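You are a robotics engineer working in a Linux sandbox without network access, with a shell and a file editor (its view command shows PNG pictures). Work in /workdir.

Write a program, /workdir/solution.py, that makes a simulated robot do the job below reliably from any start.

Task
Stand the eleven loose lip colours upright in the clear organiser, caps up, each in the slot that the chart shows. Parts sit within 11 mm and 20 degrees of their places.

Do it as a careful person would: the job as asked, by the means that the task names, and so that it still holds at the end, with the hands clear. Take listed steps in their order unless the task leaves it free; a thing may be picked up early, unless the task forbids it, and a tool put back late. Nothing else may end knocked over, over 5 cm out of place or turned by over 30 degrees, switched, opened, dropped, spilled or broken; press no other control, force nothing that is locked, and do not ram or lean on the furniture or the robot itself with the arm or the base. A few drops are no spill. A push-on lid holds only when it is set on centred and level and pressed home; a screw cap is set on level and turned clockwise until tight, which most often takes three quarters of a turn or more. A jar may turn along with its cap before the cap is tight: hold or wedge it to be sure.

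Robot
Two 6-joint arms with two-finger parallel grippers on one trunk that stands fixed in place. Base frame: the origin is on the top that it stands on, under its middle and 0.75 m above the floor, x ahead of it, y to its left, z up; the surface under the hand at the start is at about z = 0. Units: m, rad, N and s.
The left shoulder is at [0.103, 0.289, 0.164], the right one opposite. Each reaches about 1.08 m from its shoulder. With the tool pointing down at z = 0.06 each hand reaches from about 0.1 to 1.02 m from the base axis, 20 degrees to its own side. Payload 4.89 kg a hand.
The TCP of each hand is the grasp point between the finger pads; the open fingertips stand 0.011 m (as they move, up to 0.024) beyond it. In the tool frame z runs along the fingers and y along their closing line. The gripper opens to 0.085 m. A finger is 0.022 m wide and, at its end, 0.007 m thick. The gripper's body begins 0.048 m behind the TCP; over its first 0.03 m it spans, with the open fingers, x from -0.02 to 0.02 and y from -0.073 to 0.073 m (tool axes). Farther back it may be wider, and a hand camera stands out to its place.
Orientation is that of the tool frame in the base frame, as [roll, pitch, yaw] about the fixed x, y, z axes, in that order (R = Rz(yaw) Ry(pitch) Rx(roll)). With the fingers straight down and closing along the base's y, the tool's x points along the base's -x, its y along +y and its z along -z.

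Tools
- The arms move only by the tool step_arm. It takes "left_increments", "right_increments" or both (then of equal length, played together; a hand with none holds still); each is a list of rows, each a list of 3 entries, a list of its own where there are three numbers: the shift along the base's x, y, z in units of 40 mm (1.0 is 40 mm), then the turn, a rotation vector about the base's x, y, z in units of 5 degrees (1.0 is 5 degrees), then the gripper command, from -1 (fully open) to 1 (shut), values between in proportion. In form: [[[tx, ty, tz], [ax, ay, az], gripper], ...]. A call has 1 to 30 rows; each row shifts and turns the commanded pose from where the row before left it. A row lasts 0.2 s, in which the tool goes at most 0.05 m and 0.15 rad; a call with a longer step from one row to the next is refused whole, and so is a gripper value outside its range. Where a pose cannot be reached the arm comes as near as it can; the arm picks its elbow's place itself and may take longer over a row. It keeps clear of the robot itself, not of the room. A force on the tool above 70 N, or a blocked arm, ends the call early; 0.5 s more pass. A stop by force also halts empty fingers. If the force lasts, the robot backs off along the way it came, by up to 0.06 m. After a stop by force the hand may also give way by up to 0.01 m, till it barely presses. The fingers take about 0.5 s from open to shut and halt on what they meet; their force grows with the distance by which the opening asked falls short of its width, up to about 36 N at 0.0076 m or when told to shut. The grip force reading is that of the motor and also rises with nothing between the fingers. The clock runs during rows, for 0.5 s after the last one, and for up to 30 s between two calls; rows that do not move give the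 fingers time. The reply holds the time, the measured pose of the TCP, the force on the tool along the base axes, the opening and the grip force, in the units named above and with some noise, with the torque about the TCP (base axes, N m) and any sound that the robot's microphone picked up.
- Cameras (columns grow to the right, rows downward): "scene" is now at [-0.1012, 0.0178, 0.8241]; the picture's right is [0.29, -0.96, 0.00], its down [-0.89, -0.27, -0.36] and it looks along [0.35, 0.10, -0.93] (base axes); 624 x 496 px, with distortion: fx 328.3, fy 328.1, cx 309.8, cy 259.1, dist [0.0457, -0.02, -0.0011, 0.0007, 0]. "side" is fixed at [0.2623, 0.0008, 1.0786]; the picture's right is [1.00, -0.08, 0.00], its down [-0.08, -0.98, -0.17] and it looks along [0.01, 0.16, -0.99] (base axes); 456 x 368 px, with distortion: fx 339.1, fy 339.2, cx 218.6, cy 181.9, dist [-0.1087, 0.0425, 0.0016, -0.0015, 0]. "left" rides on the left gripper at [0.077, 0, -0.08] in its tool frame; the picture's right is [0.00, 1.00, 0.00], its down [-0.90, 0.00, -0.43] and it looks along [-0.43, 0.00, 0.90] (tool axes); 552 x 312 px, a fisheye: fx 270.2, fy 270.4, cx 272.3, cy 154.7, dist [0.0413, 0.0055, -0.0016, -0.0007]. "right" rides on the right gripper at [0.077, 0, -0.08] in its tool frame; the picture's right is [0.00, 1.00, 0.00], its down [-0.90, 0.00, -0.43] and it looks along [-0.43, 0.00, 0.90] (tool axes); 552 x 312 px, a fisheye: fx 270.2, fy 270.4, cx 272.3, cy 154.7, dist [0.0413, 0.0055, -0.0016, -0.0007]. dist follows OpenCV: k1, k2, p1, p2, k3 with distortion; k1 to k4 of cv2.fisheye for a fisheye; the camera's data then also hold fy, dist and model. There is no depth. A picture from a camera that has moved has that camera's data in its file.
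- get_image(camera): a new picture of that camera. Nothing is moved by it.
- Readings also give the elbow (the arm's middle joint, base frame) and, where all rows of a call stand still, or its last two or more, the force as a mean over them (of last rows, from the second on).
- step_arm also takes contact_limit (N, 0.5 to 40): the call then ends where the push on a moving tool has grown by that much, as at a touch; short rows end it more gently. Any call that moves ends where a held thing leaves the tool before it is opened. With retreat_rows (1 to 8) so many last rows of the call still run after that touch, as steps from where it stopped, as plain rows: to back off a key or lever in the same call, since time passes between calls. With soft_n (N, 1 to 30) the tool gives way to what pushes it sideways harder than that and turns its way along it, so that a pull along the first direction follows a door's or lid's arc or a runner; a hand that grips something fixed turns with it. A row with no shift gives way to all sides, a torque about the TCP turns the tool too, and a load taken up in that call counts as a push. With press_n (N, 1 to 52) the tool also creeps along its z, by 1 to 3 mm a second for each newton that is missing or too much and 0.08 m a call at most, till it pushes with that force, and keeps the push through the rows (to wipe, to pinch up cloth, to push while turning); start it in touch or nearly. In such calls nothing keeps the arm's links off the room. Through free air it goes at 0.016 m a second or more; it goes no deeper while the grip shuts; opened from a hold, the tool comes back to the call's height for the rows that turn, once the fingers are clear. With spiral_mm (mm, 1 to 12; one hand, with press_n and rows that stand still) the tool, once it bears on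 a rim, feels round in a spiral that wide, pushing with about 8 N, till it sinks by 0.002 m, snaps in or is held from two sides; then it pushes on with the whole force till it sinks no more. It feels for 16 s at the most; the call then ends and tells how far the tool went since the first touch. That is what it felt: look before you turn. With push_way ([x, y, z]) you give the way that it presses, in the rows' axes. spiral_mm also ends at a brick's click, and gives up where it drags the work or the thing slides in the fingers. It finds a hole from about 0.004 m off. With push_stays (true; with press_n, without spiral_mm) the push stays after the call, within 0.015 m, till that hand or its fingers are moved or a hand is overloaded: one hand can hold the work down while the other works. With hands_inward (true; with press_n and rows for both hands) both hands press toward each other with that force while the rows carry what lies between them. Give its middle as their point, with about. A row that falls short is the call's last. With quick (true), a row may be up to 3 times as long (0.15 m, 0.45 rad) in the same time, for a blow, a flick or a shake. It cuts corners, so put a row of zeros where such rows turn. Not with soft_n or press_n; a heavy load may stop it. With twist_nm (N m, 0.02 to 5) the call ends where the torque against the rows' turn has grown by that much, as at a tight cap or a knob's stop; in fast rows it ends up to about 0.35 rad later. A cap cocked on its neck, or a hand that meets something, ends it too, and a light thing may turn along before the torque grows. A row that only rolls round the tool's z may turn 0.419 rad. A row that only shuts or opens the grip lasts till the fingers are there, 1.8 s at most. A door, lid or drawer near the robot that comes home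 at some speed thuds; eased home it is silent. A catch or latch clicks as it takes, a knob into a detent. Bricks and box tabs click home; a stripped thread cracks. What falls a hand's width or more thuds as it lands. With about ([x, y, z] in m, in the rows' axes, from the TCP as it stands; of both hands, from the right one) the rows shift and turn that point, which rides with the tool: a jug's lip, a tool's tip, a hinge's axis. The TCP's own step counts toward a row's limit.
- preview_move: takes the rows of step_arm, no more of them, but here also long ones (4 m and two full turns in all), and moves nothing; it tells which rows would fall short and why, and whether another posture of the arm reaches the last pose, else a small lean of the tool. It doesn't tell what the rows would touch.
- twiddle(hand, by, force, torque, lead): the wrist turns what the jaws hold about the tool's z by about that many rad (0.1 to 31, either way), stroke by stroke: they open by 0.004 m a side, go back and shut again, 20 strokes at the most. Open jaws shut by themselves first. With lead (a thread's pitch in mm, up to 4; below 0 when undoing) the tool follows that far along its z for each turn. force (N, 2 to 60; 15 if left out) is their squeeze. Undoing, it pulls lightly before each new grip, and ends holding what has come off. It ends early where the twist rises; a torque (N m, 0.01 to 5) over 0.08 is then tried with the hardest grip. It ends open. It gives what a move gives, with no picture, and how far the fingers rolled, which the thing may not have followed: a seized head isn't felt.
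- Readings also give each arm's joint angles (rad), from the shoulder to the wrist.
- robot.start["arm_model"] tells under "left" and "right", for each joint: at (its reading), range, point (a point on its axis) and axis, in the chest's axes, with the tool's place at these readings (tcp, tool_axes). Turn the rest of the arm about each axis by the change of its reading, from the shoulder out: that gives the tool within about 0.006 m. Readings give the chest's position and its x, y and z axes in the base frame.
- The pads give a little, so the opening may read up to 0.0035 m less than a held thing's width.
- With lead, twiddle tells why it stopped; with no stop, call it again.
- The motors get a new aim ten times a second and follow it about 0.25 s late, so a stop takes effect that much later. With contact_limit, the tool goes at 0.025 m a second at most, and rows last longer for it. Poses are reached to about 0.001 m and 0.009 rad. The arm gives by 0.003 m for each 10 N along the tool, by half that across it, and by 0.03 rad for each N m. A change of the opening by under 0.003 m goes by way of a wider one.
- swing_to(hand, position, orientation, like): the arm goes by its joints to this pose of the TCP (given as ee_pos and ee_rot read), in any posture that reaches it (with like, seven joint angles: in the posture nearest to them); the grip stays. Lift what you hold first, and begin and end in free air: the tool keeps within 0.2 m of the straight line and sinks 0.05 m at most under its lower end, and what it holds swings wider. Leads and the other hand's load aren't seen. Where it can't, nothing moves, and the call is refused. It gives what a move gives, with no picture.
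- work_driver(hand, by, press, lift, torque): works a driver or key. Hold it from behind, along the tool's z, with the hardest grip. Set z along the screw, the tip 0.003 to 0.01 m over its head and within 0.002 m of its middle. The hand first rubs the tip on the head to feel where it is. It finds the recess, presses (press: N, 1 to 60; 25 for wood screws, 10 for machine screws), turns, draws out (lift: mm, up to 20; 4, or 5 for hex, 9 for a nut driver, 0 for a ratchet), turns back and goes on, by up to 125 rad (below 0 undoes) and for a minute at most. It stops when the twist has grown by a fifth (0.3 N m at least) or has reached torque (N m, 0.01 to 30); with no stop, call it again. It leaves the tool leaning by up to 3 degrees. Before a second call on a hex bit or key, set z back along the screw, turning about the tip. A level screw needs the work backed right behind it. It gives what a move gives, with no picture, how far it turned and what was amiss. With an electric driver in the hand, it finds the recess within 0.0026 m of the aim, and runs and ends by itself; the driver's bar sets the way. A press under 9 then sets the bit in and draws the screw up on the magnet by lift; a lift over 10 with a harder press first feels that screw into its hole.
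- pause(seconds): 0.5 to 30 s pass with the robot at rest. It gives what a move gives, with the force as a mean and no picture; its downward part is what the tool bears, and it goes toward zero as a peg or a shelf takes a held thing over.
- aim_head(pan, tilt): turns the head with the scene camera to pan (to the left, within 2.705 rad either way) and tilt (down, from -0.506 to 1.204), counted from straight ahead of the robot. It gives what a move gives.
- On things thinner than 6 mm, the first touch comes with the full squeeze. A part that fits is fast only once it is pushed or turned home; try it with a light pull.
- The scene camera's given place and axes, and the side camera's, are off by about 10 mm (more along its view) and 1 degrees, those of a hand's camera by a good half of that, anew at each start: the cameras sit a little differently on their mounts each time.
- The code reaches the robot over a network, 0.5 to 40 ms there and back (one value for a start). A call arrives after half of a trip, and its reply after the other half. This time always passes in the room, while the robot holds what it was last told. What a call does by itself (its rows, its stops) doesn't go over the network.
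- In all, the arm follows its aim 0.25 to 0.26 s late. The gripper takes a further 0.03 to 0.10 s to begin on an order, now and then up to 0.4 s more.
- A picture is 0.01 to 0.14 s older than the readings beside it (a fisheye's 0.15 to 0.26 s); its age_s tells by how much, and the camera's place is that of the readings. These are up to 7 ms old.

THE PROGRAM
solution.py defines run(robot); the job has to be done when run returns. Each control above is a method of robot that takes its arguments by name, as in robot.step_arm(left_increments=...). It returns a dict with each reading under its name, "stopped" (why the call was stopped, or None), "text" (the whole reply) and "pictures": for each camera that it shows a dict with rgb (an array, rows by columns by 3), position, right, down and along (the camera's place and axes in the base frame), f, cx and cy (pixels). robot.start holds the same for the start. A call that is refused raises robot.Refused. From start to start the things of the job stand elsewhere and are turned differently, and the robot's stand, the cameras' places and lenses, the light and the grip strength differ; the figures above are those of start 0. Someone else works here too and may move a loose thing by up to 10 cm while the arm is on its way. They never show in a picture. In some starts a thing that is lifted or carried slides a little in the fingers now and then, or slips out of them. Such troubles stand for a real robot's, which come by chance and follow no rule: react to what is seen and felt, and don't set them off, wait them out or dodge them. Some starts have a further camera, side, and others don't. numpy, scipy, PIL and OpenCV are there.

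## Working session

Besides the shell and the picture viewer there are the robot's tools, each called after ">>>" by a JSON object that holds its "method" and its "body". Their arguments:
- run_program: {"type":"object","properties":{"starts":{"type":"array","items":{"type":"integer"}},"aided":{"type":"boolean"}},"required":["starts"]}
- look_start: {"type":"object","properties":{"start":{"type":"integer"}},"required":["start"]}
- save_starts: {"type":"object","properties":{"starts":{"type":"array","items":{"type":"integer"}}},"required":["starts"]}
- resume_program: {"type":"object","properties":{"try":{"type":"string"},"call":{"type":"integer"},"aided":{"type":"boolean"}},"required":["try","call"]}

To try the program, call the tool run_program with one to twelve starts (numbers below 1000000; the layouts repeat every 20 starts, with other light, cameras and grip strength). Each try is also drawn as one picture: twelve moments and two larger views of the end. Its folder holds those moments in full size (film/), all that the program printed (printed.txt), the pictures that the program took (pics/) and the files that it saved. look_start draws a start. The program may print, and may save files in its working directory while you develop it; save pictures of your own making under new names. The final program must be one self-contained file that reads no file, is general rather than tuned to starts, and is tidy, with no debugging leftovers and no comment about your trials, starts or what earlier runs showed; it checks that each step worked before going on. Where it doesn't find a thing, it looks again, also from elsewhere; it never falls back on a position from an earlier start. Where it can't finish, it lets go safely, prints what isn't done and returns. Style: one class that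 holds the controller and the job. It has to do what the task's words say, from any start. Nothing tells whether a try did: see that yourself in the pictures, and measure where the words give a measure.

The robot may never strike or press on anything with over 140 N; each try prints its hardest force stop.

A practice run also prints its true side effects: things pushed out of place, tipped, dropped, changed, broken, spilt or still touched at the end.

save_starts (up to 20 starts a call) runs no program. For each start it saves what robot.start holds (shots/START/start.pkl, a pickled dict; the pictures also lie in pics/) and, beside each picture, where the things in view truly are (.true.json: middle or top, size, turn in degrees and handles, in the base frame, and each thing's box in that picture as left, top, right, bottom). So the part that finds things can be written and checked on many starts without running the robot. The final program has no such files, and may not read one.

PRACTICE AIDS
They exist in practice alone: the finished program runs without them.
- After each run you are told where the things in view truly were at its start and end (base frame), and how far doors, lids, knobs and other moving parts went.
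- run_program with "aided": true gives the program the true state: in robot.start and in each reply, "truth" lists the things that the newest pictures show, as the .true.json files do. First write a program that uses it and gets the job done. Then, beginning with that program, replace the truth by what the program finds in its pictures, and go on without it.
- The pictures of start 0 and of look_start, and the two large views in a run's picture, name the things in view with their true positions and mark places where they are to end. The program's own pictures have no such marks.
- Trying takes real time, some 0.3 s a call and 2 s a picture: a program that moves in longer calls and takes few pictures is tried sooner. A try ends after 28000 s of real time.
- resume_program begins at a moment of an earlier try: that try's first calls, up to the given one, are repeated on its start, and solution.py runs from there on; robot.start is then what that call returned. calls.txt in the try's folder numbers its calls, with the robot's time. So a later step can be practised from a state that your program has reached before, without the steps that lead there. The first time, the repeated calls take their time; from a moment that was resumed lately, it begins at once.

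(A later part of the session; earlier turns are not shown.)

View /workdir/tmp/final_035.png

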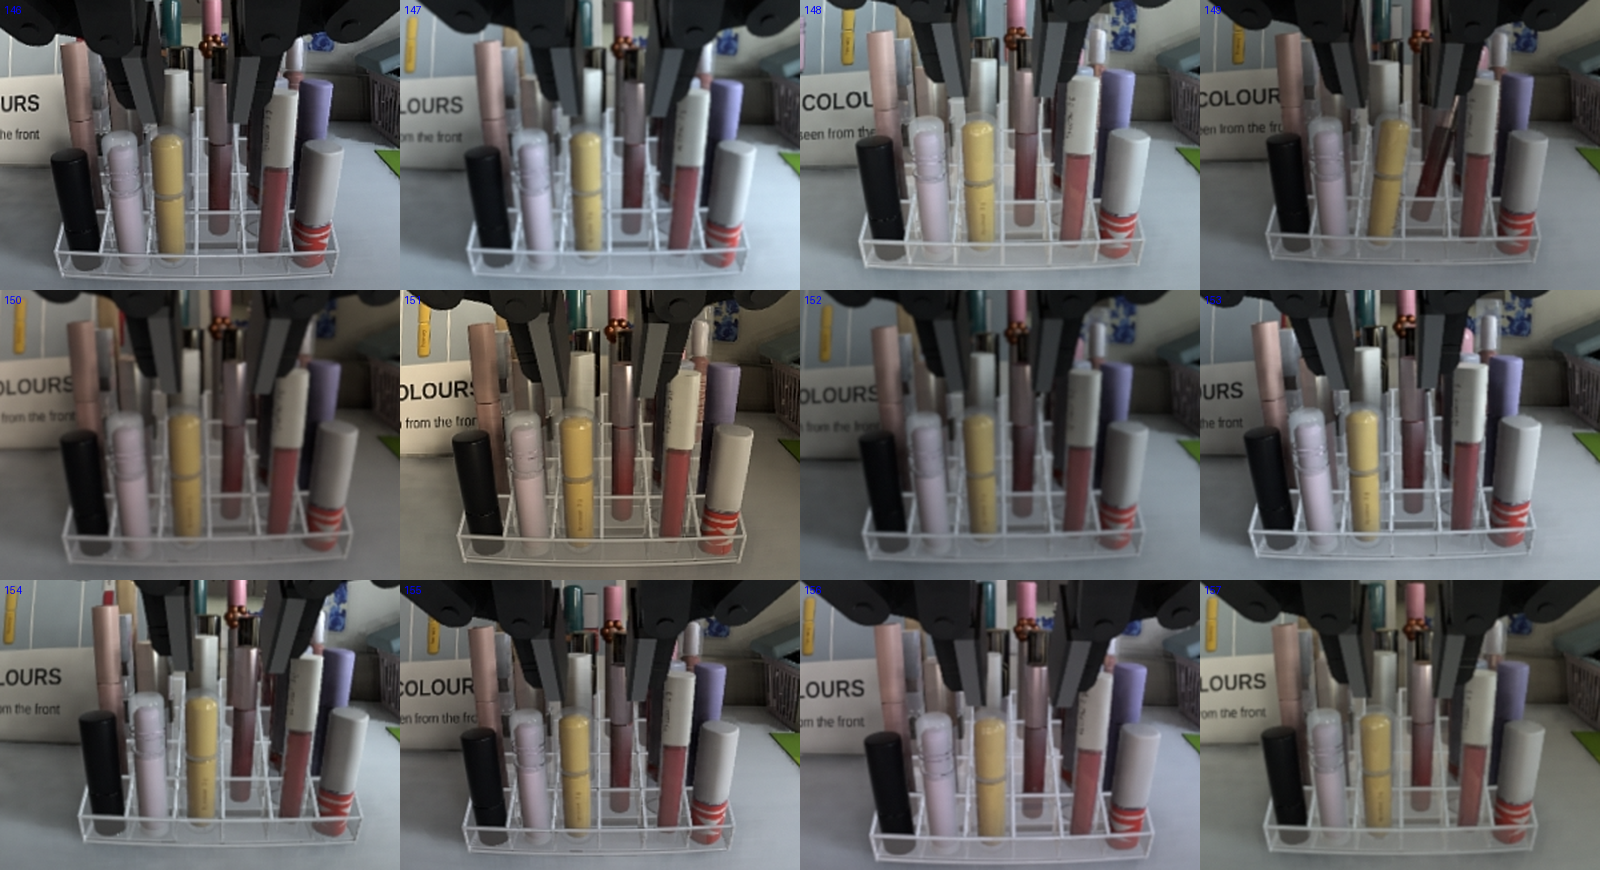

